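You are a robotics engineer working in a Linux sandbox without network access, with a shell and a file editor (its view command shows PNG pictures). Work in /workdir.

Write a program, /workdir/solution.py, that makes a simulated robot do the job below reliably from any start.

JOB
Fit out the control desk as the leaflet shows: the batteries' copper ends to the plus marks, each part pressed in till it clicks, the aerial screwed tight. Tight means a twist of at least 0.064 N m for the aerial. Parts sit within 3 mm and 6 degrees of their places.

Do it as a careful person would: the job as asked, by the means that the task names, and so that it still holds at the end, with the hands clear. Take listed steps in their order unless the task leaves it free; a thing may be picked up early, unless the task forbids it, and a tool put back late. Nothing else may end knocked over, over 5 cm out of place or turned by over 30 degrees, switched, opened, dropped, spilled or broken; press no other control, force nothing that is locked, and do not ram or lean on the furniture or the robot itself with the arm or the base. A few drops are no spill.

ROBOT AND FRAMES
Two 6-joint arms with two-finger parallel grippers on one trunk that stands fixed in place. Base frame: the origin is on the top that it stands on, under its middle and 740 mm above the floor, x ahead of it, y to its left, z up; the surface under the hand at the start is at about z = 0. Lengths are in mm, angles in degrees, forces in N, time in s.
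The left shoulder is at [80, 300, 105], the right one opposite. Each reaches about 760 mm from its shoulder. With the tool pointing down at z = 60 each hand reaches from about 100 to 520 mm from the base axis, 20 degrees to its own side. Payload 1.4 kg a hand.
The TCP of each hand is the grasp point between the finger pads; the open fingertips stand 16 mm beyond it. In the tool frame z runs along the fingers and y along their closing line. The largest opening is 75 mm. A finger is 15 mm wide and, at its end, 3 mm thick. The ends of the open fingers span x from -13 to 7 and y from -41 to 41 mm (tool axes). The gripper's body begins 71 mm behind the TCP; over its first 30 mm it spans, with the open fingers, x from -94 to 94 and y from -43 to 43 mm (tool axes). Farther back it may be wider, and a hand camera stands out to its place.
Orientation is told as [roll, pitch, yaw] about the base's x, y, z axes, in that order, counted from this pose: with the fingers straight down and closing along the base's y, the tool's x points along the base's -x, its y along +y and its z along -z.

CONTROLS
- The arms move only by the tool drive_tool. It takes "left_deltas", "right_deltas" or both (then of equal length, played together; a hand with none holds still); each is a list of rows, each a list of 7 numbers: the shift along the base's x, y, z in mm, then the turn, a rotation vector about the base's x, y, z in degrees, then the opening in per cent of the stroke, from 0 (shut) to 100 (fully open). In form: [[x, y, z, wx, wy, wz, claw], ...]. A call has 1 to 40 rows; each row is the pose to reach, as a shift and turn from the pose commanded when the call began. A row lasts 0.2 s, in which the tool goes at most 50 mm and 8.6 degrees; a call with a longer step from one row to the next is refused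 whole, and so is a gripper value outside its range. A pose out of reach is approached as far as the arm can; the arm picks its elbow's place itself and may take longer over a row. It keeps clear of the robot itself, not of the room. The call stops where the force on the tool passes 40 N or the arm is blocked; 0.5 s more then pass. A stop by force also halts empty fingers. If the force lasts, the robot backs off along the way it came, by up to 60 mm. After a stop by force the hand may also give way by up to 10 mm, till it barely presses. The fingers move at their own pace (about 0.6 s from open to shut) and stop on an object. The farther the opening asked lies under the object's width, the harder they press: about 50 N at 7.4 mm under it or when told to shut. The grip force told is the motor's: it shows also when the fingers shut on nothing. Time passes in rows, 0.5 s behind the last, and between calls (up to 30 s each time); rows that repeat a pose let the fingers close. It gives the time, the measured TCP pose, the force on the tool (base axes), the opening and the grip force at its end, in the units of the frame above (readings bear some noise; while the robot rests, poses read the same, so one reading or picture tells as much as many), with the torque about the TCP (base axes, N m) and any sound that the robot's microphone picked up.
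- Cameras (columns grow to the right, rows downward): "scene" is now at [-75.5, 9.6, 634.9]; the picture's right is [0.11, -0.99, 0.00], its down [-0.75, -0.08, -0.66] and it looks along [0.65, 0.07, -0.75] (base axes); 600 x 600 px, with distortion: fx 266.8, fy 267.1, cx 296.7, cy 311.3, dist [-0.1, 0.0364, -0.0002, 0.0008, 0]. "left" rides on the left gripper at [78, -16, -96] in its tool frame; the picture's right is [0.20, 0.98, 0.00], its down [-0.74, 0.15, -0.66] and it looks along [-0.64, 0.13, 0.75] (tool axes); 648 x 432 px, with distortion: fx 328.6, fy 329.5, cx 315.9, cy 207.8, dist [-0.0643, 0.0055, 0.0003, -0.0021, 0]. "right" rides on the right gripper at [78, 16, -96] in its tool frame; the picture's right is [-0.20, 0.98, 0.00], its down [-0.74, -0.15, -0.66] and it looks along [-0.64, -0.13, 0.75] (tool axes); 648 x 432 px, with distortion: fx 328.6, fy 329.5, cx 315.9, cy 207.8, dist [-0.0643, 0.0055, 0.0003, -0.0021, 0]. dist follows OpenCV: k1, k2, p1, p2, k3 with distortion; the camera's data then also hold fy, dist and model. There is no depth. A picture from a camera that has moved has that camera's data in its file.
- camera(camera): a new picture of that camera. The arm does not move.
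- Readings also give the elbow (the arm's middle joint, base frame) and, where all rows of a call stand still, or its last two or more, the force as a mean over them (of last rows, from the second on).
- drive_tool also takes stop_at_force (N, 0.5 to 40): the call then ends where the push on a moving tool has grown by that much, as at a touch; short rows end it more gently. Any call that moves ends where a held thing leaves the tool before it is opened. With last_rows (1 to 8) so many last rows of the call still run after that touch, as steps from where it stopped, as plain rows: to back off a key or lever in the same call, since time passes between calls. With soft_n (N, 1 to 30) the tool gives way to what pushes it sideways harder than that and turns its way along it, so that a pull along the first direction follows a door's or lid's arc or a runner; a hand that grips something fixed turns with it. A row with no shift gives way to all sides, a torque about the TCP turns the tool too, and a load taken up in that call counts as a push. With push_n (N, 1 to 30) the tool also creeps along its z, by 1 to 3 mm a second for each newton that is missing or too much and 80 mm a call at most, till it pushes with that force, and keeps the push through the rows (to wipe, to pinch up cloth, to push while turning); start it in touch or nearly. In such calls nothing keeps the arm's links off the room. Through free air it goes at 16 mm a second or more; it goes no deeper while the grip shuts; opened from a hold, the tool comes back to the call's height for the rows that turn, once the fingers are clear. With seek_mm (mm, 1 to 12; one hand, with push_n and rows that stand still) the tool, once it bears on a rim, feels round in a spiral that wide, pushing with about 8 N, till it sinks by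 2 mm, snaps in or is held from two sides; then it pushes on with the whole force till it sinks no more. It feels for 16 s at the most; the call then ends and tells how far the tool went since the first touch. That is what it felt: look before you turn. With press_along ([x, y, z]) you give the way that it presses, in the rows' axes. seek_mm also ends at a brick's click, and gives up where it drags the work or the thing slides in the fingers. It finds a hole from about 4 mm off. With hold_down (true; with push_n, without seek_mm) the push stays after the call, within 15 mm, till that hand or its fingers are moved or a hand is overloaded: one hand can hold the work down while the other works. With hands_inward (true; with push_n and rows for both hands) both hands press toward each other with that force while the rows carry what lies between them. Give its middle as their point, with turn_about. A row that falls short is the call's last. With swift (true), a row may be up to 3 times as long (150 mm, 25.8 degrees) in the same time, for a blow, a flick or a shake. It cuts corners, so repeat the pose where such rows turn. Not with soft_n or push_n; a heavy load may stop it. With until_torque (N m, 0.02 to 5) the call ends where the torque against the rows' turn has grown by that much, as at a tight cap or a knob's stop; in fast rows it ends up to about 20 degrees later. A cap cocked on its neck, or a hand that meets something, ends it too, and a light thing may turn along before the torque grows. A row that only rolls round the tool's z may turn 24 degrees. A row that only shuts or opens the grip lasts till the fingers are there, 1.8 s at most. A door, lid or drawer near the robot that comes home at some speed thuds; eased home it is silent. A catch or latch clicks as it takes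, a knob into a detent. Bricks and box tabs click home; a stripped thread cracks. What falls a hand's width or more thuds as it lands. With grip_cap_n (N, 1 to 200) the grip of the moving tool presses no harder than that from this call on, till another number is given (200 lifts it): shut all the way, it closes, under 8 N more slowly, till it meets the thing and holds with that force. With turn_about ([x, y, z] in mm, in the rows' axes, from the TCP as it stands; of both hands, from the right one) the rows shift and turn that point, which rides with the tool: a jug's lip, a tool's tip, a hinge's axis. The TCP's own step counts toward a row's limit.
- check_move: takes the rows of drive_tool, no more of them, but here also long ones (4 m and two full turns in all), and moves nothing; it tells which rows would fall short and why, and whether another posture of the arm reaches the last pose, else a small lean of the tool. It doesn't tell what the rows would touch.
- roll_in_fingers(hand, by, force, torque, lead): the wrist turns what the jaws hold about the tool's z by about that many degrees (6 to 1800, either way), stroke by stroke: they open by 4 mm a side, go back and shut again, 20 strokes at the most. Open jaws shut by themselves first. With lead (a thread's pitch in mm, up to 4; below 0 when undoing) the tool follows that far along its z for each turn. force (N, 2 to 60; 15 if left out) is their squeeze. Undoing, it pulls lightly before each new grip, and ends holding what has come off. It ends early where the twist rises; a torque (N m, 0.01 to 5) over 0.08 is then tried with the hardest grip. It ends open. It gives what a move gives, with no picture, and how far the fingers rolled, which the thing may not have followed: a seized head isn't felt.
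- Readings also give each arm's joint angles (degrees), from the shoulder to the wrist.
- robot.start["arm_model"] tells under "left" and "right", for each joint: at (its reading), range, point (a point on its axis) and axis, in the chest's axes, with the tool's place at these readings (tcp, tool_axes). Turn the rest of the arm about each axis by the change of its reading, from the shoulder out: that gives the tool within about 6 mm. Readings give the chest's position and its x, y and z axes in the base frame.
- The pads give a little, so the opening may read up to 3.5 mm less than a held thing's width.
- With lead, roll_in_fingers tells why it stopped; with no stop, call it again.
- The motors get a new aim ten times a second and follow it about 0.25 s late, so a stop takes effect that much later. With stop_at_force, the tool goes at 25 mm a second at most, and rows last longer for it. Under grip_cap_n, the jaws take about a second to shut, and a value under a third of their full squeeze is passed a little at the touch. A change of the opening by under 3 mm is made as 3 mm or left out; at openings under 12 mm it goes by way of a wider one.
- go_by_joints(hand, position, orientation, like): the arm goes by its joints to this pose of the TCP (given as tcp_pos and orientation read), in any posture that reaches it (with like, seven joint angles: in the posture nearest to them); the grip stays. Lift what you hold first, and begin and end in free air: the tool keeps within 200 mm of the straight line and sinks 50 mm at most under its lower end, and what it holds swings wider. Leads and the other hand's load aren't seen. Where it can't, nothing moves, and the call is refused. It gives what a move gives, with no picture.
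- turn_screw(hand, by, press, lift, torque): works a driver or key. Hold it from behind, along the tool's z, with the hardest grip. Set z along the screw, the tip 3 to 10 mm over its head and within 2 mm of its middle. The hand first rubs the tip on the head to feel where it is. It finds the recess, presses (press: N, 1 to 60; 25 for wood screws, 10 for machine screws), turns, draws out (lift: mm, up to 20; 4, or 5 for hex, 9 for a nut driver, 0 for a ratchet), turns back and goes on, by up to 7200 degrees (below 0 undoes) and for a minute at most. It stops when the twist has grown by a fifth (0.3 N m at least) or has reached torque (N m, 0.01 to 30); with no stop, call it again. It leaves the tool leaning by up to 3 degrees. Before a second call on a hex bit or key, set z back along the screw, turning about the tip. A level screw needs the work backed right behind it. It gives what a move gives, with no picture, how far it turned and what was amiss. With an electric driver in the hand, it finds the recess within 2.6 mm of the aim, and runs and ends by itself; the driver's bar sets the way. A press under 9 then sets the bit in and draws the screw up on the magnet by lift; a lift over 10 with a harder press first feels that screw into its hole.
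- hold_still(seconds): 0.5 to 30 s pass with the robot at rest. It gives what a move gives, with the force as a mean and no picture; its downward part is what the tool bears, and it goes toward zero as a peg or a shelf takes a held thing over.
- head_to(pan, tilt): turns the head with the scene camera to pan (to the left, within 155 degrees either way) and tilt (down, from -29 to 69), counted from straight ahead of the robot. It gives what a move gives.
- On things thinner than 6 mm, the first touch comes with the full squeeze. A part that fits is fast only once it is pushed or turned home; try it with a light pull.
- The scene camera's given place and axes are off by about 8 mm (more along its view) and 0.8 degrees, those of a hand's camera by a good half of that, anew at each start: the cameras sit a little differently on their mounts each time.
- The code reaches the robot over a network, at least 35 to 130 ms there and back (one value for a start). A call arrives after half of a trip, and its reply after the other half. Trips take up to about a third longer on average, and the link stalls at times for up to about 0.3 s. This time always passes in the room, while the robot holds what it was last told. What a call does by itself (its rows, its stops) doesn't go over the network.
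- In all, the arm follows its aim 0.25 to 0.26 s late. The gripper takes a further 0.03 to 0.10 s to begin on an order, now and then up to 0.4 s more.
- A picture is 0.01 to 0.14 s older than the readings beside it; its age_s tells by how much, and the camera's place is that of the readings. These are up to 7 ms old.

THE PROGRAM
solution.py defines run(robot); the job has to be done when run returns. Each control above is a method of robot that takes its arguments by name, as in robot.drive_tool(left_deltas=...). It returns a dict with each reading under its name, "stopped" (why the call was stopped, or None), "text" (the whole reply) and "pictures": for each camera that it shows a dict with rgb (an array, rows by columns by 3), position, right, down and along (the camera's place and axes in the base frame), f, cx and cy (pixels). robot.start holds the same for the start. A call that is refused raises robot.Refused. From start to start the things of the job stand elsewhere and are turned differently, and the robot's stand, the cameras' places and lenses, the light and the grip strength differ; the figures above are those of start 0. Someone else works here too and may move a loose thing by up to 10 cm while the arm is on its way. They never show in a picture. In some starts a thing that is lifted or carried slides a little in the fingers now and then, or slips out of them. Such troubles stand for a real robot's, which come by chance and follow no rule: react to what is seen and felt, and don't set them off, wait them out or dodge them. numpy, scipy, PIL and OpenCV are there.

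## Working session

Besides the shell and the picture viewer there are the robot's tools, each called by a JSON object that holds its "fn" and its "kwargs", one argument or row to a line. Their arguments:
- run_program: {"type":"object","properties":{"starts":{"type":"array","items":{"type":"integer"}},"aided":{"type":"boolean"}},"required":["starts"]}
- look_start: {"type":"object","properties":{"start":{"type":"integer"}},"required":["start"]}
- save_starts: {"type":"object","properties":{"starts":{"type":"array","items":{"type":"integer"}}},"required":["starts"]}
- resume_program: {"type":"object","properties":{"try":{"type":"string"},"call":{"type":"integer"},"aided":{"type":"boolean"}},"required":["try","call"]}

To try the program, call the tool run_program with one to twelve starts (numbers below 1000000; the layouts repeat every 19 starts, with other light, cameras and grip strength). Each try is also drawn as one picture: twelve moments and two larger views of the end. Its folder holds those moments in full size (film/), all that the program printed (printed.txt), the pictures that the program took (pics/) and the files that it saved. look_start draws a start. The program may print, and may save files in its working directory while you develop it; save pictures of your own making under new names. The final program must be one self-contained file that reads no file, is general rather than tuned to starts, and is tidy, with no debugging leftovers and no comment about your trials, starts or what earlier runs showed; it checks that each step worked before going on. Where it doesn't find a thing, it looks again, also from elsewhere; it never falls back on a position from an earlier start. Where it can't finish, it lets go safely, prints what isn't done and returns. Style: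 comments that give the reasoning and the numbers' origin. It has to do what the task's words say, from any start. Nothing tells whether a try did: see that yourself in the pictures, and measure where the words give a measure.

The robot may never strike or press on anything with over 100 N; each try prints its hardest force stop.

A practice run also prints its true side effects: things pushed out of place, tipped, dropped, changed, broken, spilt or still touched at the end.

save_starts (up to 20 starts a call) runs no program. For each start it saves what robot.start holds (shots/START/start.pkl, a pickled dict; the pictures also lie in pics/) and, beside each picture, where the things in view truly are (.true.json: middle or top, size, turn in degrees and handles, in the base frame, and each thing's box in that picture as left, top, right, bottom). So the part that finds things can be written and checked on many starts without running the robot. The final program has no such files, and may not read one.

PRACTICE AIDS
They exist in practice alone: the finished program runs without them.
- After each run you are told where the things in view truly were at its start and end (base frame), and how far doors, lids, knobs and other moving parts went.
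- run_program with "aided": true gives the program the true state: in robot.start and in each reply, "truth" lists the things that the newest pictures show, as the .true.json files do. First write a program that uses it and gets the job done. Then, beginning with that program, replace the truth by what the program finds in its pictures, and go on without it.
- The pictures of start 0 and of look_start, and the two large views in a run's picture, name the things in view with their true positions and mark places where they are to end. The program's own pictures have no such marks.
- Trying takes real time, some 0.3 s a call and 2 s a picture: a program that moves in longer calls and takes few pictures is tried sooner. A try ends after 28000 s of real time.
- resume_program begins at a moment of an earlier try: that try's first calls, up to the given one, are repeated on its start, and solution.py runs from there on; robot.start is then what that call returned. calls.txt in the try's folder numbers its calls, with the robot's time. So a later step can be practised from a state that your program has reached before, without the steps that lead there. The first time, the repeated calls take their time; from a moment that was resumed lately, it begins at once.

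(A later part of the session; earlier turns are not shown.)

```bash
cd /workdir && cat src/45* src/46* src/47* src/48*
```

```text
# ---------------------------------------------------------------------------
# The control desk. Its frame: the middle of its top face, x toward KEY and PITCH,
# y toward the row of sockets. Sizes were measured from hand-camera pictures.
# ---------------------------------------------------------------------------

BOARD_TOP = 9.0
DESK_HEIGHT = 38.0
DESK_TOP = BOARD_TOP + DESK_HEIGHT
DESK_HALF = (117.0, 67.0)
BAY, BAY_HALF, BAY_FLOOR = (0.0, -18.0), (59.0, 39.0), -22.0
COVER_TOP = 2.8
CRADLES = [(x, y) for y in (-1.0, -35.0) for x in (-28.0, 28.0)]
STICK_POCKETS = [(-89.0, -18.0), (89.0, -18.0)]
AERIAL_STUD, RADIO_POCKET, TRIM_SHAFT, KEY_HOLE = (-90.0, 44.0), (-32.0, 44.0), (34.0, 44.0), (88.0, 44.0)
DESK_BLOCKS = [((-117, -59), (-67, 67), 0), ((59, 117), (-67, 67), 0), ((-59, 59), (-67, -57), 0), ((-59, 59), (21, 67), 0),
               ((-59, 59), (-57, 21), BAY_FLOOR)]  # four round the bay and one under it: x, y, top
DESK_BODY = [block(x, y, (2 - DESK_HEIGHT, top - 0.5), "pale") for x, y, top in DESK_BLOCKS]
DESK_BULK = ([box(np.eye(4), x, y, (-DESK_HEIGHT, top)) for x, y, top in DESK_BLOCKS]
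             + [drum(shift(*TRIM_SHAFT), 4, (0, 14)), drum(shift(*AERIAL_STUD), 4, (0, 11))])


class DeskOutline:
    """The desk's rims and printed marks."""

    def __init__(self):
        self.bay_covered = False
        self.top = Edges.joined(
            [Edges.rectangle((*centre, 0), (16, 16), "darker", 3.0) for centre in STICK_POCKETS]
            + [Edges.rectangle((*RADIO_POCKET, 0), (22, 11), "darker", 3.0),
               Edges.circle((*KEY_HOLE, 0), 9.3, "red", 24),
               Edges.rectangle((0, 0, 0), DESK_HALF, "any", 6.0, 7.0)])
        self.bay = Edges.rectangle((*BAY, 0), BAY_HALF, "darker", 4.0)
        self.marks = Edges.joined([Edges.rectangle((*centre, -21.7), (22.9, 5.86), "darker", 4.0) for centre in CRADLES])

    def edges(self, eye):
        if self.bay_covered:
            return self.top
        points = self.marks.points
        at_rim = points + (eye - points) * (-points[:, 2] / (eye[2] - points[:, 2]))[:, None]
        return Edges.joined([self.top, self.bay, self.marks[(abs(at_rim[:, :2] - BAY) < np.array(BAY_HALF) - 1).all(1)]])


def desk_pose(x, y, yaw):
    return shift(x, y, DESK_TOP) @ rot_z(yaw)


def desk_from_above(view, board):
    """The desk's rough (x, y, yaw) in a wide picture, by its pale top with the bay in it, and a score."""
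    def template(local):
        beyond = (abs(local) - DESK_HALF).max(1)
        top = (beyond < 0) & (abs(local - BAY) > BAY_HALF).any(1)
        return np.where(top, 1.0, np.where(beyond < 0, -0.2, -0.7 * (beyond < 16)))

    # The search ends short of the board's far edge, as the leaflet behind it is pale too.
    pose, score = match_plan(view, view.like("pale"), board @ shift(z=DESK_HEIGHT), ((-230, 130), (-310, 310)),
                             template, np.arange(0, 360, 4.0))
    # The outline looks the same turned by half a turn; the rims inside tell the two apart.
    pose = desk_pose(*pose[:2, 3], heading(pose[:2, 0]))
    fits = [fit(DeskOutline(), pose @ rot_z(flip), [view], [10, 10, 0.1, 0.1, 0.1, 4], (3, 2, 1.5)) for flip in (0, 180)]
    pose = max(fits, key=lambda f: f.count).pose
    return np.array([*pose[:2, 3], heading(pose[:2, 0])]), score


def search_desk(model, view, pose, span, turn):
    """Fits the desk in a hand's picture where it may be off by span mm and turn degrees."""
    points, _, normals, _ = view.edges_of(model, pose)
    points, normals = points[::2] - pose[:3, 3], normals[::2]
    across = np.arange(-span, span + 0.1, 3.0)
    shifts = np.stack(grid(across, across, [-8.0, 0.0, 8.0]), 1)
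    field, starts = edge_field(view, 2.5), []
    for yaw in np.arange(-turn, turn + 0.1, 2.5):
        scores = edge_scores(view, field, view.project(apply(rot_z(yaw), points) + pose[:3, 3] + shifts[:, None]), normals)
        starts += [(scores[k], np.r_[shifts[k], 0, 0, yaw]) for k in np.argsort(-scores)[:3]]
    starts.sort(key=lambda s: -s[0])
    return max((fit(model, nudged(pose, step), [view], [10, 10, 10, 4, 4, 4], (10, 7, 4, 3, 2)) for _, step in starts[:6]),
               key=lambda f: f.count)


def desk_balance(view, desk):
    """The gains that make the desk's bare top grey in this camera."""
    pixels = view.project(apply(desk, np.c_[(*grid(np.arange(-110, 111, 10.0), (-62, 26, 62)), np.zeros(69))]))
    return neutralising(view.lookup(view.picture["rgb"], pixels[view.shows(pixels)]))


def plus_evidence(view, desk):
    """For each cradle, how much more copper-coloured its printed battery is at the +x end than at the other."""
    x, y = grid(np.arange(9.0, 22.0, 1.5), (-4.5, -3, 3, 4.5))  # beside the white signs
    eye, evidence = apply(inverse(desk), [view.eye])[0], []
    for cradle in CRADLES:
        points = np.array([np.c_[end * x, y, np.zeros(len(x))] for end in (1, -1)]) + (*cradle, BAY_FLOOR)
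        at_rim = points + (eye - points) * (-BAY_FLOOR / (eye[2] - BAY_FLOOR))
        pixels = view.project(apply(desk, points))
        copper = view.lookup(np.maximum(view.like("copper"), view.like("orange")), pixels)
        copper *= view.shows(pixels) & (abs(at_rim[..., :2] - BAY) < BAY_HALF).all(-1)
        evidence.append(copper[0].mean() - copper[1].mean())
    return np.array(evidence)


class Calibration:
    """A Kalman filter for where the hands truly are, fed by their views of the desk.

    The tool's true pose differs from the read one mainly by a steady offset of each joint,
    plus a small shift of the arm's base. The desk's (x, y, yaw) is estimated along with them.
    """

    SLOTS = {"left": slice(0, 9), "right": slice(9, 18)}
    DESK = slice(18, 21)

    def __init__(self, desk):
        self.state = np.r_[np.zeros(18), desk]
        # The desk's first pose comes from the scene camera, whose place is only known roughly.
        self.cover = np.diag(np.square([1, 1, 1, 2.5, 2.5, 2.5, 4, 4, 2] * 2 + [15, 15, 2]))

    @property
    def desk(self):
        return desk_pose(*self.state[self.DESK])

    def move_desk(self, pose):
        self.state[self.DESK] = *pose[:2, 3], heading(pose[:2, 0])

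    def tool(self, hand, q, state=None):
        """The true tool pose at the read joint angles q."""
        own = (self.state if state is None else state)[self.SLOTS[hand]]
        return shift(*own[6:]) @ forward(hand, q + own[:6])

    def joints(self, hand, tool):
        """The joint angles that are read when the tool truly is at this pose."""
        own = self.state[self.SLOTS[hand]]
        return solve(hand, shift(*-own[6:]) @ tool) - own[:6]

    def learn(self, hand, q, seen):
        """Takes in the desk as fitted in a picture that was placed by the present calibration."""
        tool = self.tool(hand, q)

        def miss(state):
            return gap(tool @ inverse(self.tool(hand, q, state)) @ desk_pose(*state[self.DESK]), seen.pose)

        # Steady offsets explain the readings to about 0.6 mm and 0.15 degrees.
        noise = np.linalg.inv(seen.information + 1e-3 * np.eye(6)) + np.diag(np.square([0.7] * 3 + [0.17] * 3))
        state = self.state
        for _ in range(2):
            now = miss(state)
            slope = np.stack([(now - miss(state + 0.01 * e)) / 0.01 for e in np.eye(21)], 1)
            expected = slope @ self.cover @ slope.T + noise
            innovation = now + slope @ (state - self.state)
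            gain = self.cover @ slope.T @ np.linalg.inv(expected)
            state = self.state + gain @ innovation
        surprise = innovation @ np.linalg.solve(expected, innovation)
        self.state, self.cover = state, self.cover - gain @ slope @ self.cover
        return surprise


# ---------------------------------------------------------------------------
# What stands round the desk: the board with its holders, and the leaflet.
# Both frames have x away from the robot.
# ---------------------------------------------------------------------------

BOARD_HALF = (150.0, 310.0)
LEVEL = [8, 8, 2, 0.3, 0.3, 2]  # how far a fit may move a big thing that stands level
PLUG_STAND = (-108.0, -250.0)
BOARD_SLAB = box(np.eye(4), (-150, 150), (-310, 310), (-BOARD_TOP, 0))
STAND_BLOCK = box(shift(*PLUG_STAND), (-14, 14), (-16, 16), (0, 14))
STAND_BODY = [block((-122, -94), (-266, -234), (0, 13.5), "any")]
BATTERY_PEGS = [box(shift(row + side, y), (-2, 2), (-2, 2), (0, 2.5))
                for row in (-111, -65, -19, 27) for side in (-8.3, 8.3) for y in (186, 224)]
ZONE_MARGIN = (150.0, 130.0)  # parts may have rolled or been moved this far off the board
BESIDE_BOARD = [box(np.eye(4), (-400, 400), y, (0, 100)) for y in ((-700, -430), (430, 700))]  # other people's things
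UNSEEN = box(np.eye(4), (100, 600), (-600, 600), (0, 102))  # the standing aerial is the tallest part
LEAFLET_LEAN = rot_y(30)
LEAFLET_SHEET = box(LEAFLET_LEAN, (0, 60), (-210, 210), (0, 305))
LEAFLET_BODY = [Solid(apply(LEAFLET_LEAN, list(itertools.product((1, 20), (-210, 210), (0, 305)))), "pale", 50)]


class Outline:
    """A model whose edges are the same from everywhere."""

    def __init__(self, *edges):
        self.outline = Edges.joined(edges)

    def edges(self, eye):
        return self.outline


MAT_OUTLINE = Outline(Edges.rectangle((0, 0, 0), np.array(BOARD_HALF) - 3, "mat", 8.0, 6.0))
_corners = apply(LEAFLET_LEAN, [(0, -210, 150), (0, -210, 1), (0, 210, 1), (0, 210, 150)])
LEAFLET_OUTLINE = Outline(*[Edges.line(a, b, outward, "pale", 6.0, 4.0) for a, b, outward in zip(
    _corners, _corners[1:], ((0, -1, 0), (0, 0, -1), (0, 1, 0)))])


def board_from_above(view):
    def template(local):
        beyond = (abs(local) - BOARD_HALF).max(1)
        return np.where(beyond < 0, 1.0, -2.0 * (beyond < 30))

    pose, score = match_plan(view, view.like("mat"), shift(z=BOARD_TOP), ((-80, 680), (-560, 560)), template, np.arange(-24, 25, 3.0))
    return fit(MAT_OUTLINE, pose, [view], LEVEL, (6, 4, 3, 2)), score


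def leaflet_from_above(view, board):
    """The leaflet stands behind the board: pale inside its foot and lower sides, not pale outside."""
    edges = LEAFLET_OUTLINE.outline[LEAFLET_OUTLINE.outline.points[:, 2] < 70][::2]
    x, y, yaw = grid(np.arange(0, 140, 5.0), np.arange(-280, 281, 8.0), np.arange(-16, 17, 4.0))
    poses = board @ shift(BOARD_HALF[0] + x, y, -BOARD_TOP) @ rot_z(yaw)
    pale = cv2.GaussianBlur(view.like("pale"), (0, 0), 1.0)
    inside, outside = (view.lookup(pale, view.project(apply(poses, edges.points + k * edges.outward))) for k in (-6, 8))
    return fit(LEAFLET_OUTLINE, poses[np.argmax((inside - outside).sum(1))], [view], LEVEL, (4, 3, 2))


# ---------------------------------------------------------------------------
# The parts. Each has its own frame, with z up as it sits on the desk. Outlines were
# fitted to hand-camera pictures from several sides; they are true to about 0.2 mm.
# ---------------------------------------------------------------------------

STILL = np.eye(4)
PAD_X = -1.0  # the middle of the pads near the tips


def grasp(point, yaw, tilt, reach):
    """The tool's pose on a part, closing on point; the tips end reach beyond it."""
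    return shift(*point) @ rot_z(yaw) @ rot_y(tilt) @ TOOL_DOWN @ shift(-PAD_X, 0, reach - TIP)


def grasps(points, yaws, tilts, reaches, width):
    return [(grasp(*choice), width) for choice in itertools.product(points, yaws, tilts, reaches)]


def spread_out(points, spacing):
    """Some of the points, such that none of the others is farther than spacing from one."""
    chosen, distance = [], norm(points - points.mean(0)) + spacing
    while distance.max() > spacing:
        chosen.append(points[distance.argmax()])
        distance = np.minimum(distance, norm(points - chosen[-1])) if len(chosen) > 1 else norm(points - chosen[0])
    return np.array(chosen)


class Kind:
    """What is known of one kind of part.

    solids: the first has the colour that is looked for first. bulk: its boxes, for keeping clear.
    rests: the ways it can lie on level ground, the usual ones first. steady: which of them to set it down in.
    twins: turns that leave it the same for gripping and fitting.
    holds: (tool pose, width) of its grasps.
    lip: the height of a foot that isn't part of its outline.
    """

    def __init__(self, name, solids, bulk, rests, twins, holds, creases=False, lip=0.0, steady=(0, 1)):
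        self.name, self.bulk, self.twins, self.lip = name, bulk, np.array(twins), lip
        self.shape, self.colour = Shape(solids, creases), solids[0].colour
        self.mark = np.concatenate([solid.corners for solid in solids if solid.colour == self.colour])
        self.middle = (self.shape.corners.min(0) + self.shape.corners.max(0)) / 2
        self.rests = [rest @ shift(*-self.middle) for rest in rests]
        self.rests = [shift(z=lip - apply(rest, self.shape.corners)[:, 2].min()) @ rest for rest in self.rests]
        self.steady = [rest for order, rest in enumerate(self.rests) if order in steady]
        self.holds, self.widths = (np.array(column) for column in zip(*holds))
        self.rims = np.concatenate([solid.samples[::2, 0] for solid in solids])
        self.skin = spread_out(np.concatenate([solid.samples[:, 0] for solid in solids]), 7.0)
        self.spheres = np.c_[self.skin, np.ones(len(self.skin))]
        self.fill = [(solid.colour, spread_out(0.7 * solid.samples[:, 0] + 0.3 * solid.corners.mean(0), 5.0))
                     for solid in solids]


def lying(solid):
    return Solid(apply(rot_y(90), solid.corners), solid.colour)


ALL_ROUND = rot_z(np.arange(0, 360, 15))
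SQUARE = (0, 90, 180, 270)


def either_way(*angles):
    return sorted({sign * angle for angle in angles for sign in (1, -1)}, key=abs)


BATTERY = Kind(
    "battery",
    [lying(lathed([(7.9, 6.8), (23.2, 6.8), (23.7, 6.3)], "copper")), lying(lathed([(-25, 6.3), (-24.5, 6.8), (7.9, 6.8)], "dark"))],
    [drum(rot_y(90), 7, (-25, 25))], [STILL], rot_x([0, 8, -8, 16, -16]),
    grasps([(0, 0, 0)], (0, 180), either_way(0, 12, 24), (4.0,), 14.0)
    + grasps([(0, 0, 0)], (90, 270), either_way(0, 20, 40), (3.0,), 50.0))  # by its ends, out of tight places
COVER = Kind(
    "battery cover",
    [block((-62, 62), (-42, 42), (6.2, 9), "slate"), block((-21.7, 21.7), (-6.5, 6.5), (9, 21.8), "slate")],
    [box(STILL, (-62, 62), (-42, 42), (0, 9)), box(STILL, (-22, 22), (-6.5, 6.5), (9, 22))], [STILL], rot_z([0, 180]),
    grasps([(0, 0, 17)], (0, 180), either_way(0, 12, 24), (4.5,), 13.0), creases=True, lip=6.2)
RADIO = Kind(
    "radio module",
    [chamfered((-21.6, 21.6), (-10.6, 10.6), (0, 34), 2.2, 0.7, "blue"), chamfered((-15, -9), (5, 15.1), (0, 33.7), 2.0, 0, "blue")],
    [box(STILL, (-21.6, 21.6), (-10.6, 10.6), (0, 34)), box(STILL, (-15, -9), (10, 15.1), (0, 34))],
    [STILL, rot_x(90), rot_y(-8.4) @ rot_x(-90), rot_y(90), rot_y(-90), rot_x(180)], [STILL],
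    grasps([(0, 0, 26)], (90, 270), either_way(0, 18, 35, 45, 55), (6.0,), 43.2)
    + grasps([(0, 0, 17)], (90, 270), either_way(70, 90, 110), (5.0,), 43.2)
    + grasps([(6, 0, 26)], (0,), either_way(0, 15), (8.0,), 21.2) + grasps([(11, 0, 26)], (180,), either_way(0, 15), (8.0,), 21.2),
    creases=True)
KNOB = Kind(
    "trim knob",
    [lathed([(3, 11.8), (16.6, 11.8), (19, 10.7)], "green"), lathed([(0, 13.1), (2.4, 13.1), (4, 11.8)], "green")],
    [drum(STILL, 12, (0, 19))], [STILL, rot_x(95), rot_x(180)], ALL_ROUND,
    grasps([(0, 0, 12)], (0,), either_way(0, 15, 30, 45, 55, 90), (6.0,), 23.6))
PLUG = Kind(
    "arming plug",
    [lathed([(17, 7.1), (30, 7.1)], "red"), lathed([(28.5, 7.1), (30.2, 8.8), (34.1, 8.8), (36, 6.7)], "red"),
     lathed([(13, 8.6), (16, 8.6), (17.5, 7.1)], "red"), lathed([(0, 3), (1, 3.9), (13, 3.9)], "gold")],
    [drum(STILL, 8.8, (13, 36)), drum(STILL, 4, (0, 13))], [STILL, rot_x(90.5), rot_x(180)], ALL_ROUND,
    grasps([(0, 0, 32)], (0,), either_way(0, 15, 30), (8.0,), 17.6)
    + grasps([(0, 0, 32)], (0,), either_way(45, 55, 70, 90, 110), (4.5,), 17.6), steady=(1,))  # upright only in its stand
JOYSTICK = Kind(
    "joystick module",
    [lathed([(44.2, 4), (46.2, 7.9), (53.5, 7.9), (56, 5.4)], "orange"), chamfered((-15.6, 15.6), (-15.6, 15.6), (0, 24.5), 1.5, 0, "dark"),
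     lathed([(24.5, 11), (28.5, 8.3), (31, 3.5)], "dark")],
    [box(STILL, (-15.6, 15.6), (-15.6, 15.6), (0, 24.5)), drum(STILL, 8, (24.5, 56))], [STILL, rot_x(90)], rot_z(SQUARE),
    grasps([(0, 0, 21)], (0,), either_way(0, 15), (4.5,), 31.2)
    + grasps([(0, 0, 17)], (0,), either_way(30, 40, 50, 60, 75, 90, 110), (7.0,), 31.2))
AERIAL = Kind(
    "aerial",
    [lathed([(0, 8.8), (12, 8.8)], "gold"), lathed([(12, 6.8), (28.6, 6.8), (34, 4.9)], "dark"),
     lathed([(28.6, 5), (88.5, 3.7), (91.5, 2)], "dark")],
    [drum(STILL, 9, (0, 29)), drum(STILL, 5, (29, 92))], [STILL, rot_x(86)], ALL_ROUND,
    grasps([(0, 0, 46)], (0,), (0,), (12.0,), 9.8) + grasps([(0, 0, 24)], (0,), either_way(40, 50, 70, 90), (4.0,), 13.6))
KINDS = (BATTERY, COVER, RADIO, KNOB, PLUG, JOYSTICK, AERIAL)  # in the leaflet's order


class Seat:
    """A part's place on the desk. depth: how far above it the part meets its socket."""

    def __init__(self, kind, place, height, depth):
        self.kind, self.local, self.depth = kind, shift(*place, height), depth
        self.filled = False


def all_seats():
    return ([Seat(BATTERY, place, -13, 10) for place in CRADLES]
            + [Seat(COVER, BAY, -6.2, 6.2), Seat(RADIO, RADIO_POCKET, -14, 14), Seat(KNOB, TRIM_SHAFT, 2.5, 11.5),
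               Seat(PLUG, KEY_HOLE, -13, 13)]
            + [Seat(JOYSTICK, place, -14, 14) for place in STICK_POCKETS] + [Seat(AERIAL, AERIAL_STUD, 3, 8)])


# ---------------------------------------------------------------------------
# Finding a loose part: blobs of its colour, then guesses at how it lies, then edge fits
# ---------------------------------------------------------------------------


class Ground:
    """What parts lie on: the table, and terraces on it given as (pose of the top, half sizes)."""

    def __init__(self, *terraces):
        self.terraces = terraces
        self.levels = [0.0] + [pose[2, 3] for pose, _ in terraces]

    def height(self, points):
        flat = points.reshape(-1, 3)
        height = np.zeros(len(flat))
        for pose, half in self.terraces:
            height[(abs(apply(inverse(pose), flat)[:, :2]) < half).all(1)] = pose[2, 3]
        return height.reshape(points.shape[:-1])

    def lift(self, kind, poses):
        """How far a part at each of the poses has to go up (or down) to just touch what is under it."""
        points = apply(poses, kind.rims)
        height = self.height(points)
        under = height < apply(poses, [kind.middle])[..., 2] + 5  # anything higher is a wall beside it
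        return (np.where(under, height, 0.0) + kind.lip - points[..., 2]).max(-1)


def come_to_rest(kind, pose, ground):
    """Lowers a part that lies level onto the ground, or tips it over an edge."""
    middle = apply(pose, [kind.middle])[0]
    tips = [STILL]
    if np.ptp(ground.height(apply(pose, kind.rims))) > 0:
        tips += [rot_z(way) @ rot_y(angle) @ rot_z(-way) for angle in range(2, 22, 2)
                 for way in heading(pose[:2, 0]) + np.array((0, 180) if kind is BATTERY else SQUARE)]
    poses = shift(*middle) @ np.array(tips) @ shift(*-middle) @ pose
    lift = ground.lift(kind, poses)
    return shift(z=lift.min()) @ poses[lift.argmin()]


def colour_match(view, kind, poses):
    """For each pose, how well the picture has the part's colours where they would be."""
    matches = []
    for colour in dict(kind.fill):
        pixels = view.project(apply(poses, np.concatenate([points for own, points in kind.fill if own == colour])))
        shown = view.shows(pixels)
        matches.append(((view.lookup(view.like(colour), pixels) * shown).sum(-1) + 0.5) / (shown.sum(-1) + 1))
    return np.mean(matches, 0)


# The word on the radio's top, a millimetre to each character.
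RADIO_LABEL = ("#####....#....####...#...###..",
               "##.##...###...##.##..#..##.##.",
               "#...##..###...#...#######...##",
               "#####..#####..#...#######...##",
               "#####..#####..#...####.##...##",
               "#..##..##..#####.##..#..##.##.",
               "#...#..#...#..####...#...###..")


def label_match(view, pose):
    """The correlation of the picture with the word on the radio's top; 0 if that face doesn't show."""
    ink = np.array([[letter == "#" for letter in row] for row in RADIO_LABEL], float)
    y, x = grid(np.arange(3, -4, -1), np.arange(-14.5, 15))
    points = np.c_[x, y, np.full(len(x), 34)]
    shown = view.sees(apply(pose, points))
    if unit(view.eye - apply(pose, points).mean(0)) @ pose[:3, 2] < 0.2 or shown.mean() < 0.5:
        return 0.0
    slips = shift(*grid(*[np.arange(-2, 2.1, 0.5)] * 2))  # the pose may be that far off
    rgb = view.lookup(view.rgb, view.project(apply(pose @ slips, points[shown])))
    return np.corrcoef(ink.ravel()[shown], rgb[..., 0] / (rgb[..., 2] + 0.02))[0, 1:].max()


def right_way_round(view, pose):
    """The radio's outline is nearly the same four ways round; the word on its top tells them apart."""
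    fits = [fit_loose(view, RADIO, pose @ shift(z=17) @ turn @ shift(z=-17), 4.0)
            for turn in (STILL, rot_x(180), rot_y(180), rot_z(180))]
    matches = [label_match(view, each.pose) for each in fits]
    if max(matches) > 0.5:
        return [fits[np.argmax(matches)]]
    for each in fits:  # a bare end face is the underside; with neither end in view it stays in doubt
        facing = unit(view.eye - apply(each.pose, [RADIO.middle])[0]) @ each.pose[:3, 2]
        legible = norm(view.eye - pose[:3, 3]) < 260 and each.pose[2, 2] > -0.5
        each.score *= np.interp(facing * legible, [-0.45, -0.25, 0.25, 0.45], [0.85, 0.55, 0.55, 0.3])
    return fits


def judged(view, kind, found):
    """Adds a score of 0..1 to a fit: edges found and colours met, less where much of the part is hidden."""
    seen = view.sees(apply(found.pose, kind.skin)).mean()
    found.score = found.share * min(1.0, colour_match(view, kind, found.pose) / 0.75) * ramp(seen, 0.1, 0.6)
    found.view = view
    return found


def fit_loose(view, kind, pose, reach=5.0):
    """Fits a part that rests on something. reach: how many mm it may be off."""
    tipped = min(angle_between(pose[2, :3], rest[2, :3]) for rest in kind.rests) > 1.5
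    lean = 4.0 if tipped else 1.0
    pixels = max(3.0, reach * view.focal[0] / norm(pose[:3, 3] - view.eye))
    return judged(view, kind, fit(kind.shape, pose, [view], [10, 10, 2.5, lean, lean, 15], (pixels, pixels / 2 + 1, 2.5, 2)))


def blobs(view, kind):
    """The pixels of each patch of the part's colour that has about the right size."""
    mask = (view.like(kind.colour) > 0.45) & (view.blocked == 0)
    mask = cv2.morphologyEx(mask.astype(np.uint8), cv2.MORPH_CLOSE, np.ones((5, 5), np.uint8))
    for outline in cv2.findContours(mask, cv2.RETR_EXTERNAL, cv2.CHAIN_APPROX_SIMPLE)[0]:
        area, pixels = cv2.contourArea(outline), outline[:, 0].astype(float)
        if area > 6:
            spot = view.on_plane([pixels.mean(0)], 20.0)
            distance = norm(spot[0] - view.eye)
            full = np.prod(np.sort(np.ptp(kind.mark, axis=0))[1:]) * (view.focal[0] / distance) ** 2
            if 0.1 * full < area < 3.5 * full and distance < 900:
                yield pixels


COMPASS = rot_z(np.arange(0, 360, 30))[:, :2, 0]


def guesses(view, kind, blob, rest, ground, height):
    """The likeliest poses of a part that lies so on ground of this height, if the blob is its mark."""
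    reach = (blob @ COMPASS.T).max(0)
    middle = 2 * reach @ COMPASS / len(COMPASS)
    ray = view.rays([middle])[0]
    poses = rot_z(np.arange(0, 360, 10)) @ rest
    marks = apply(poses, [(kind.mark.min(0) + kind.mark.max(0)) / 2])[:, 0]
    spot = view.on_plane([middle], marks[0, 2] + height)
    if height not in ground.height(spot + np.c_[10 * COMPASS, np.zeros(len(COMPASS))]):
        return
    poses[:, :3, 3] += spot - marks
    misfit = abs((view.project(apply(poses, kind.mark)) @ COMPASS.T).max(1) - reach).mean(1) / np.ptp(blob, axis=0).mean()
    match = colour_match(view, kind, poses) - misfit
    peaks = np.flatnonzero((match >= np.roll(match, 1)) & (match >= np.roll(match, -1)) & (match > 0.35))
    for pose in poses[peaks[np.argsort(-match[peaks])][:3 if kind is RADIO else 1]]:
        rested = come_to_rest(kind, pose, ground)
        yield shift(*ray[:2] * (rested - pose)[2, 3] / ray[2]) @ rested


def find_loose(view, kind, ground, wanted):
    """Fits for the parts of this kind that lie on the ground, at places for which wanted() holds."""
    if kind is COVER:
        return find_cover(view, ground, wanted)
    found = []
    for blob in blobs(view, kind):
        if not wanted(view.on_plane([blob.mean(0)] * 3, np.array([10.0, 35.0, 60.0]))).any():
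            continue
        fits = []
        for (order, rest), height in itertools.product(enumerate(kind.rests), ground.levels):
            for pose in guesses(view, kind, blob, rest, ground, height):
                if wanted(apply(pose, [kind.middle]))[0]:
                    fits.append(fit_loose(view, kind, pose))
                    fits[-1].score *= 1.0 if order < 2 else 0.9  # the odd ways only come of a fall
        if not fits:
            continue
        best = max(fits, key=lambda f: f.score * f.count**0.3)
        if kind is RADIO:
            fits = right_way_round(view, best.pose)
        elif kind is JOYSTICK and best.pose[2, 2] > 0.9:  # its round cap says nothing of its turn
            fits += [fit_loose(view, kind, best.pose @ rot_z(turn)) for turn in (22, 45, 68)]
        found.append(max(fits, key=lambda f: f.score * f.count**0.3))
    return found


def find_cover(view, ground, wanted):
    """The cover is nearly the mat's colour, so its guesses come from its outline."""
    rim = Edges.rectangle((0, 0, 9), (62, 42), "any", 12.0)
    plate = np.c_[(*grid((-45, -15, 15, 45), (-28, 28)), np.full(8, 9))]
    x, y = grid(np.arange(40, 560, 6.0), np.arange(-520, 520, 6.0))
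    spots = np.c_[x, y, np.zeros(len(x))]
    spots[:, 2] = np.where(ground.height(spots) > BOARD_TOP, DESK_TOP, BOARD_TOP)  # it spans the bay
    spots = spots[view.sees(spots + 20 * UP) & wanted(spots) & (norm(spots - view.eye) < 520)]
    slate = cv2.blur(view.like("slate"), (9, 9))
    spots = spots[view.lookup(slate, view.project(spots + 15 * UP)) > 0.25]
    if not len(spots):
        return []
    field, starts = edge_field(view, 2.0), []
    for turn in rot_z(np.arange(0, 180, 5)):
        points = apply(turn, rim.points) + spots[:, None]
        pixels = view.project(points)
        along = unit(view.project(points + apply(turn, rim.along)) - pixels)
        scores = edge_scores(view, field, pixels, along[..., ::-1] * [1, -1])
        scores *= view.lookup(slate, view.project(apply(turn, plate) + spots[:, None])).mean(1) + 0.3
        starts.append((scores.max(), shift(*spots[scores.argmax()]) @ turn))
    starts.sort(key=lambda start: -start[0])
    fits = [fit_loose(view, COVER, rested, 7.0) for _, pose in starts[:3] for rested in (pose, come_to_rest(COVER, pose, ground))]
    return [max(fits, key=lambda f: f.score)]
```

```bash
cd /workdir && cat src/50* src/55* src/60*
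```

```text
# ---------------------------------------------------------------------------
# Keeping clear: the arm is a set of spheres (x, y, z, radius), all else is boxes and drums
# ---------------------------------------------------------------------------

FAR = 40.0  # clearances are only told apart up to here

# One finger, with y counted from its pad: points on its skin near the tip, spheres farther up.
FINGER_SPHERES = np.array(
    [(x, y, z, 0.0) for z, back, thick in ((16, -4.2, 2.7), (7, -12, 4.3), (-2, -19.5, 5.9), (-12, -28, 7.6))
     for x in (FRONT, (FRONT + back) / 2, back) for y in (0, thick)]
    + [(x, r, z, r + 2) for z, back, r in ((-24, -40, 6.5), (-37, -52, 9.0), (-52, -66, 12.0))
       for x in np.linspace(FRONT - r, back + r, 3)])
BODY_SPHERES = np.array(
    [(x, y, -72, 18.0) for x in (-66, -36, -7) for y in (-52, -26, 0, 26, 52)]
    + [(-44, 0, z, 40.0) for z in (-105, -140, -170)] + [(25, 0, -110, 24.0)])


def carried(pose, spheres):
    centres = apply(pose, spheres[:, :3])
    return np.concatenate([centres, np.broadcast_to(spheres[:, 3:], centres.shape[:-1] + (1,))], -1)


def hand_spheres(hand, width):
    fingers = [(FINGER_SPHERES + [0, width / 2, 0, 0]) * [1, side, 1, 1] for side in (-1, 1)]
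    return np.concatenate([*fingers, BODY_SPHERES, [(86, -17 * SIDE[hand], -105, 34.0)]])


def link_spheres(hand, q):
    """Spheres along the forearm and the wrist."""
    _, elbow, pitch, _, _ = link_frames(hand, q)
    forearm = np.array([(x, 0, FOREARM[1], 38.0) for x in np.linspace(60, FOREARM[0], 5)])
    return np.concatenate([carried(elbow, forearm), carried(pitch, np.array([(40, 0, 0, 42.0), (WRIST, 0, 30, 42.0)]))], -2)


def clearance(spheres, boxes, far=FAR):
    """The least distance from a set of spheres, or from each set of a stack, to any of the boxes; far at the most."""
    flat = spheres.reshape(-1, 4)
    room, low, bottom = np.full(len(flat), float(far)), np.arange(len(flat)), flat[:, 2] - flat[:, 3]
    extents = [abs(pose[:3, :3]) @ half[[0, -2, -1]] + far for pose, half in boxes]
    for (pose, half), extent in sorted(zip(boxes, extents), key=lambda each: -each[0][0][2, 3] - each[1][2]):
        middle = pose[:3, 3]
        low = low[bottom[low] < middle[2] + extent[2]]  # the boxes come tallest first
        near = low[abs(flat[low, 1] - middle[1]) - flat[low, 3] < extent[1]]
        near = near[abs(flat[near, 0] - middle[0]) - flat[near, 3] < extent[0]]
        local = (flat[near, :3] - middle) @ pose[:3, :3]
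        beyond = (abs(local) if len(half) == 3 else np.c_[norm(local[:, :2]), abs(local[:, 2])]) - half
        distance = norm(np.maximum(beyond, 0)) + np.minimum(beyond.max(1), 0) - flat[near, 3]
        room[near] = np.minimum(room[near], distance)
    return room.reshape(spheres.shape[:-1]).min(-1)


def arm_boxes(hand, q):
    """Boxes round an arm that stands still."""
    shoulder, elbow, pitch, yaw, tool = link_frames(hand, q)
    return [box(shoulder, (-45, 45), (-50, 50), (0, UPPER_ARM + 45)), box(elbow, (0, 280), (-45, 45), (-20, 100)),
            box(pitch, (0, 115), (-45, 45), (-45, 70)), box(tool, (-90, 115), (-70, 70), (-170, TIP))]


def own_clearance(hand, q):
    """How far the hand is from where the robot would refuse to bring it nearer to its own
    upper arm or base. The sizes are fitted to the answers of check_move, good to about 10 mm."""
    shoulder, *_, tool = link_frames(hand, q)
    balls = carried(inverse(shoulder) @ tool, np.array([(-27, 0, -76, 93.0), (72, -17 * SIDE[hand], -123, 60), (0, 0, 0, 50)]))
    upper_arm = balls[..., :3] - np.clip(balls[..., :3], (11, 0, 9), (11, 0, UPPER_ARM))
    from_base = apply(shoulder, balls[..., :3]) - BASE[hand]
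    base = from_base - np.clip(from_base, (0, 0, 0), (0, 0, 78))
    return (np.minimum(norm(upper_arm), norm(base) - 20) - balls[..., 3]).min(-1)


TABLE = box(np.eye(4), (-300, 900), (-900, 900), (-100, 0))
CAMERA_POLE = drum(np.eye(4), 45, (0, 700))
BASE_PLATES = [box(shift(*foot), (-37, 37), (-100, 100), (0, 10)) for foot in BASE.values()]
ARM_FEET = [([lathed([(0, 40), (130, 40)], "dark", sides=8)], shift(*foot)) for foot in BASE.values()]


# ---------------------------------------------------------------------------
# Moving one arm. Poses handed to an Arm are true ones; it turns them into readings.
# ---------------------------------------------------------------------------

ROW_MM, ROW_DEGREES = 42.0, 8.0  # a little under what one row may do
JOINT_STIFFNESS = np.array([80.0, 140.0, 70.0, 10.0, 10.0, 10.0])  # N m / rad, from pressing on a firm top


def poses_between(start, end, mm, degrees):
    """Evenly spaced poses on the straight way to end, the last being end."""
    step = gap(start, end)
    count = int(max(1, np.ceil(norm(step[:3]) / mm), np.ceil(norm(step[3:]) / degrees)))
    return [nudged(start, step * (k + 1) / count) for k in range(count)]


def joints_between(hand, start, end):
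    """Joint angles on the straight way through joint space, one row apart."""
    probe = forward(hand, np.linspace(start, end, 9))
    turns = np.degrees(Rotation.from_matrix(probe[1:, :3, :3] @ np.swapaxes(probe[:-1, :3, :3], 1, 2)).magnitude())
    rows = 8 * max(norm(np.diff(probe[:, :3, 3], axis=0)).max() / ROW_MM, turns.max() / ROW_DEGREES)
    return np.linspace(start, end, int(np.ceil(max(rows, abs(end - start).max() / 12, 1))) + 1)[1:]


class Setback(Exception):
    """A step didn't work out; the job goes on from whatever is seen next."""


class Stopped(Setback):
    """A call ended before its last row."""


class OutOfReach(Setback):
    pass


class Arm:
    def __init__(self, robot, hand, calibration):
        self.robot, self.hand, self.calibration = robot, hand, calibration
        self.mount, self.balance = nominal_mount(hand), np.ones(3)
        self.opening = OPEN  # as asked for
        self.load = None  # the Thing in the fingers
        self.in_hand = STILL  # its pose in the tool's frame
        self.match = np.inf  # the share of its edges that was last found there
        self.sounds = []
        self.note(robot.start)
        self.aim = self.read  # the commanded pose, which the rows count from

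    def listen(self, reply):
        self.sounds += [line for line in reply.get("text", "").splitlines() if line.startswith("heard")]
        return reply

    def heard(self, *words):
        return any(word in sound for sound in self.sounds for word in words)

    def note(self, reply):
        self.read = shift(*reply[self.hand + "_tcp_pos"])
        turn = Rotation.from_euler("xyz", reply[self.hand + "_orientation"], degrees=True)
        self.read[:3, :3] = turn.as_matrix() @ TOOL_DOWN[:3, :3]
        self.q = solve(self.hand, self.read)
        self.width = reply[self.hand + "_gripper_width"]
        self.force = np.array(reply[self.hand + "_wrist_force"])

    @property
    def tool(self):
        return self.calibration.tool(self.hand, self.q)

    def reading_for(self, tool):
        reading = forward(self.hand, self.calibration.joints(self.hand, tool))
        if not np.isfinite(reading).all():
            raise OutOfReach("a pose is out of reach")
        return reading

    def spheres(self, opening=0.0):
        """The hand and what it holds, in the tool's frame."""
        own = hand_spheres(self.hand, max(self.width, opening))
        return own if self.load is None else np.r_[own, carried(self.in_hand, self.load.kind.spheres)]

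    def rows(self, aims):
        return [[*map(float, gap(self.aim, aim)), 100 * self.opening / OPEN] for aim in aims]

    def play(self, aims, opening=None, **options):
        """Drives through the aims, one a row. The fingers go to a new opening half way."""
        kept = len(aims) // 2
        while len(aims):
            rows = self.rows(aims[:40])
            if opening is not None and kept < len(rows):
                self.opening = float(np.clip(opening, 0, OPEN))
                rows[max(kept, 0):] = self.rows(aims[max(kept, 0):40])
            # A rotation vector wraps round at half a turn, so a call ends before that.
            count = next((k for k, row in enumerate(rows) if norm(row[3:6]) > 170), len(rows))
            reply = self.listen(self.robot.drive_tool(**{self.hand + "_deltas": rows[:count]}, **options))
            self.note(reply)
            self.aim, aims, kept = aims[count - 1], aims[count:], kept - count
            if reply["stopped"]:
                self.aim = self.read
                raise Stopped(reply["stopped"])
            if "out of reach" in reply["text"]:
                self.aim = self.read
                raise OutOfReach("the arm fell short of a pose")

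    def along(self, route):
        """The aims along a route of read joint angles."""
        route = [solve(self.hand, self.aim), *route]
        return forward(self.hand, np.concatenate([joints_between(self.hand, a, b) for a, b in zip(route, route[1:])]))

    def follow(self, route, opening=None):
        """Drives through free air."""
        self.play(self.along(route), opening)
        mm, degrees = apart(self.aim, self.read)
        if mm > 6 or degrees > 2.5:  # more than friction explains: an earlier stop has moved the commanded pose
            self.aim = self.read

    def can_pass(self, route, tools):
        """Whether the robot itself would follow the route and then go through these poses."""
        aims = self.along(route)
        aims = [*aims[::-1][::len(aims) // 30 + 1][::-1], *self.reading_for(tools)]
        return "short" not in self.listen(self.robot.check_move(**{self.hand + "_deltas": self.rows(aims)}))["text"]

    def straight(self, tool, mm=12.0):
        self.play(poses_between(self.aim, self.reading_for(tool), mm, 5.0))

    def ease(self, tool, steps):
        """Goes to the pose in a few short calls. Friction leaves the hand a millimetre or two
        off its command, so each call also makes up for most of the last one's miss."""
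        start, way = self.read, gap(self.read, self.reading_for(tool))
        for done in range(steps):
            miss = gap(self.read, nudged(start, way * done / steps))
            self.play(poses_between(self.aim, nudged(self.aim, way / steps + 0.7 * miss), 6.0, 3.0))
        log("    ease miss", gap(self.tool, tool))  #DEV

    def pushing(self, aim, force):
        """The command that makes the soft joints push the held part straight down while the hand stays at aim."""
        q = solve(self.hand, aim)
        tools = forward(self.hand, q + np.r_[np.zeros((1, 6)), 0.1 * np.eye(6)])
        heights = apply(tools @ self.in_hand, [self.load.kind.middle])[:, 0, 2]
        levers = np.degrees(heights[0] - heights[1:]) / 0.1 / 1000  # m
        return forward(self.hand, np.clip(q + np.degrees(force * levers / JOINT_STIFFNESS), JOINT_MIN + 1, JOINT_MAX - 1))

    def grip(self, opening, **options):
        self.play([self.aim], opening, **options)

    def view(self, picture, tool=None):
        tool = self.tool if tool is None else tool
        view = View(picture, tool @ self.mount, self.balance)
        cover_hand(view, tool, self.width)
        return view

    def look(self):
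        return self.view(self.listen(self.robot.camera(camera=self.hand))["pictures"][self.hand])


class Push:
    """A downward push on the held part, from where the arm has been lined up."""

    def __init__(self, arm):
        self.arm, self.rest, self.force = arm, arm.aim, 0.0

    def to(self, force):
        arm = self.arm
        self.rest = shift(z=arm.read[2, 3] - self.rest[2, 3]) @ self.rest  # it follows the part as that sinks
        aims = [arm.aim]
        for step in np.linspace(self.force, force, max(4, int(abs(force - self.force) / 5) + 2))[1:]:
            aims += poses_between(aims[-1], arm.pushing(self.rest, step), 25.0, ROW_DEGREES)
        self.force = force
        arm.play(aims[1:] + aims[-1:])

    def release(self):
        """The links bend under a hard push, so the height at rest is only read under a light one."""
        if self.force > 8:
            self.to(2.0)
        self.to(0.0)


# ---------------------------------------------------------------------------
# What is known of the bench, kept up to date from every picture
# ---------------------------------------------------------------------------

FOUND = 0.42  # least score of a fit that is believed
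SURE = 0.6  # from here on it needs no second look


class Thing:
    """A loose part. Its pose rests on the ground as that is known; in its last picture,
    which the arm's sag had placed a little wrongly, it seemed higher by rise."""

    def __init__(self, kind):
        self.kind, self.pose, self.rise = kind, STILL, 0.0
        self.score, self.view, self.range = 0.0, None, np.inf

    @property
    def place(self):
        return apply(self.pose, [self.kind.middle])[0]

    def update(self, found, ground):
        self.rise = -np.clip(ground.lift(self.kind, found.pose), -6, 6)
        self.pose, self.score, self.view = shift(z=-self.rise) @ found.pose, max(self.score, found.score), found.view
        self.range = norm(self.place - found.view.eye)


class Bench:
    def __init__(self, picture):
        view = View(picture, None, neutralising(picture["rgb"]))
        board, board_score = board_from_above(view)
        desk, desk_score = desk_from_above(view, board.pose)
        log("scene", desk, board_score, desk_score)  #DEV
        if min(board_score, desk_score) < 0.4:
            raise Setback("the board and the desk aren't in view")
        self.board, self.leaflet = level(board.pose, BOARD_TOP), level(leaflet_from_above(view, board.pose).pose, 0.0)
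        self.calibration = Calibration(desk)
        self.outline, self.seats, self.things = DeskOutline(), all_seats(), []
        self.plus = np.zeros(len(CRADLES))
        self.surveyed = self.desk_in_doubt = False
        self.spilled = False  # a part has been lost, so the desk's top has to be searched as well
        self.failures = []  # (hand, tool pose, extra cost) of grasps and fits that went wrong

    @property
    def desk(self):
        return self.calibration.desk

    def move_all(self, change):
        """The calibration has shifted the frame in which everything was placed."""
        self.board, self.leaflet = level(change @ self.board, BOARD_TOP), level(change @ self.leaflet, 0.0)
        for thing in self.things:
            thing.pose = change @ thing.pose

    def fitted(self):
        return [(seat.kind, self.desk @ seat.local) for seat in self.seats if seat.filled]

    def parts(self, without=None):
        """(kind, pose) of the loose and the fitted parts."""
        return [(thing.kind, thing.pose) for thing in self.things if thing is not without] + self.fitted()

    def ground(self):
        bay = self.desk @ shift(*BAY, COVER_TOP if self.outline.bay_covered else BAY_FLOOR)
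        return Ground((self.board, BOARD_HALF), *[(self.desk, DESK_HALF), (bay, BAY_HALF)] * self.spilled)

    def floor(self):
        return [TABLE, *placed(self.board, [BOARD_SLAB, *BATTERY_PEGS])]

    def clutter(self, without=None):
        """All that stands on the ground, but for the desk."""
        boxes = [CAMERA_POLE, *BASE_PLATES, *placed(self.board, [STAND_BLOCK, *BESIDE_BOARD]), *placed(self.leaflet, [LEAFLET_SHEET])]
        boxes += [each for kind, pose in self.parts(without) for each in placed(pose, kind.bulk)]
        return boxes if self.surveyed else [*boxes, UNSEEN]

    def obstacles(self, without=None):
        return [TABLE, *placed(self.board, [BOARD_SLAB]), *placed(self.desk, DESK_BULK), *self.clutter(without)]

    def blockers(self):
        return [(DESK_BODY, self.desk), (STAND_BODY, self.board), (LEAFLET_BODY, self.leaflet)]

    def in_zone(self, points):
        """Which points lie where loose parts can be: on or round the board, and not in a fitted part."""
        inside = (abs(apply(inverse(self.board), points)[:, :2]) < np.add(BOARD_HALF, ZONE_MARGIN)).all(1)
        for kind, pose in self.fitted():
            inside &= norm(points - apply(pose, [kind.middle])) > 11
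        return inside

    def loose(self, kind):
        return [thing for thing in self.things if thing.kind is kind]

    def wanting(self, kind, score=0.0):
        """How many parts of this kind are neither fitted nor known this well."""
        return (sum(seat.kind is kind and not seat.filled for seat in self.seats)
                - sum(thing.score >= score for thing in self.loose(kind)))

    def doubt(self, thing):
        thing.score = min(thing.score, FOUND)

    def fill(self, seat, thing):
        seat.filled = True
        self.things.remove(thing)
        self.outline.bay_covered |= seat.kind is COVER

    def read_marks(self, view, desk):
        self.plus += plus_evidence(view, desk)
        for seat, evidence in zip(self.seats, self.plus):
            seat.local = shift(*seat.local[:3, 3]) @ rot_z(0 if evidence > 0 else 180)

    def absorb(self, view):
        """Follows the known things in a hand's picture, and looks for the missing ones."""
        self.follow_fixtures(view)
        for thing in list(self.things):
            self.follow_thing(view, thing)
        for kind in KINDS:
            if self.wanting(kind, SURE) > 0:
                for found in find_loose(view, kind, self.ground(), lambda points: self.in_zone(points) & view.sees(points)):
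                    if found.score > FOUND:
                        self.add(kind, found)

    def follow_fixtures(self, view):
        slight = [3, 3, 1, 0.1, 0.1, 0.5]
        view.blockers = self.blockers()
        board = fit(MAT_OUTLINE, self.board, [view], slight, (10, 6, 3, 2))
        view.blockers = view.blockers[:1]
        leaflet = fit(LEAFLET_OUTLINE, self.leaflet, [view], slight, (10, 6, 3, 2))
        if board.share > 0.5 and board.count > 20:
            self.board = level(board.pose, BOARD_TOP)
        if leaflet.share > 0.5 and leaflet.count > 20:
            self.leaflet = level(leaflet.pose, 0.0)
        view.blockers = self.blockers()

    def follow_thing(self, view, thing):
        kind, skin = thing.kind, apply(thing.pose, thing.kind.skin)
        distance, shown = norm(thing.place - view.eye), view.sees(skin)
        if distance > 330 or shown.mean() < 0.4:
            return
        found = fit_loose(view, kind, thing.pose, 7.0)
        if found.score > FOUND:
            if distance < max(220, thing.range):
                found.score = min(found.score, thing.score)  # following a fit doesn't settle which way round it is
                thing.update(found, self.ground())
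            return
        for other, pose in self.parts(thing):
            shown &= ~hidden_by(other.shape.solids, pose, skin, view.eye, 3.0)
        if shown.mean() > 0.6 and distance < 260:
            log("    doubt", kind.name, thing.place, found.score, colour_match(view, kind, thing.pose))  #DEV
            self.doubt(thing)
            if colour_match(view, kind, thing.pose) < 0.2:
                self.things.remove(thing)

    def add(self, kind, found):
        place = apply(found.pose, [kind.middle])[0]
        # Two parts can't be in one place; a lying joystick looks a little like a battery.
        rivals = [thing for thing in self.things if norm(thing.place - place) < (22 if thing.kind is kind else 16)]
        if any(thing.score >= found.score for thing in rivals) or not self.in_zone(place[None])[0]:
            return
        log("    found", kind.name, place, "up", found.pose[2, :3], round(found.score, 2), [t.kind.name for t in rivals])  #DEV
        new = next((thing for thing in rivals if thing.kind is kind), Thing(kind))
        new.update(found, self.ground())
        self.things = [thing for thing in self.things if thing not in rivals] + [new]
        if self.wanting(kind) < 0:  # there are no spare parts, so the weakest is a false or a stale one
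            self.things.remove(min(self.loose(kind), key=lambda thing: thing.score))
```

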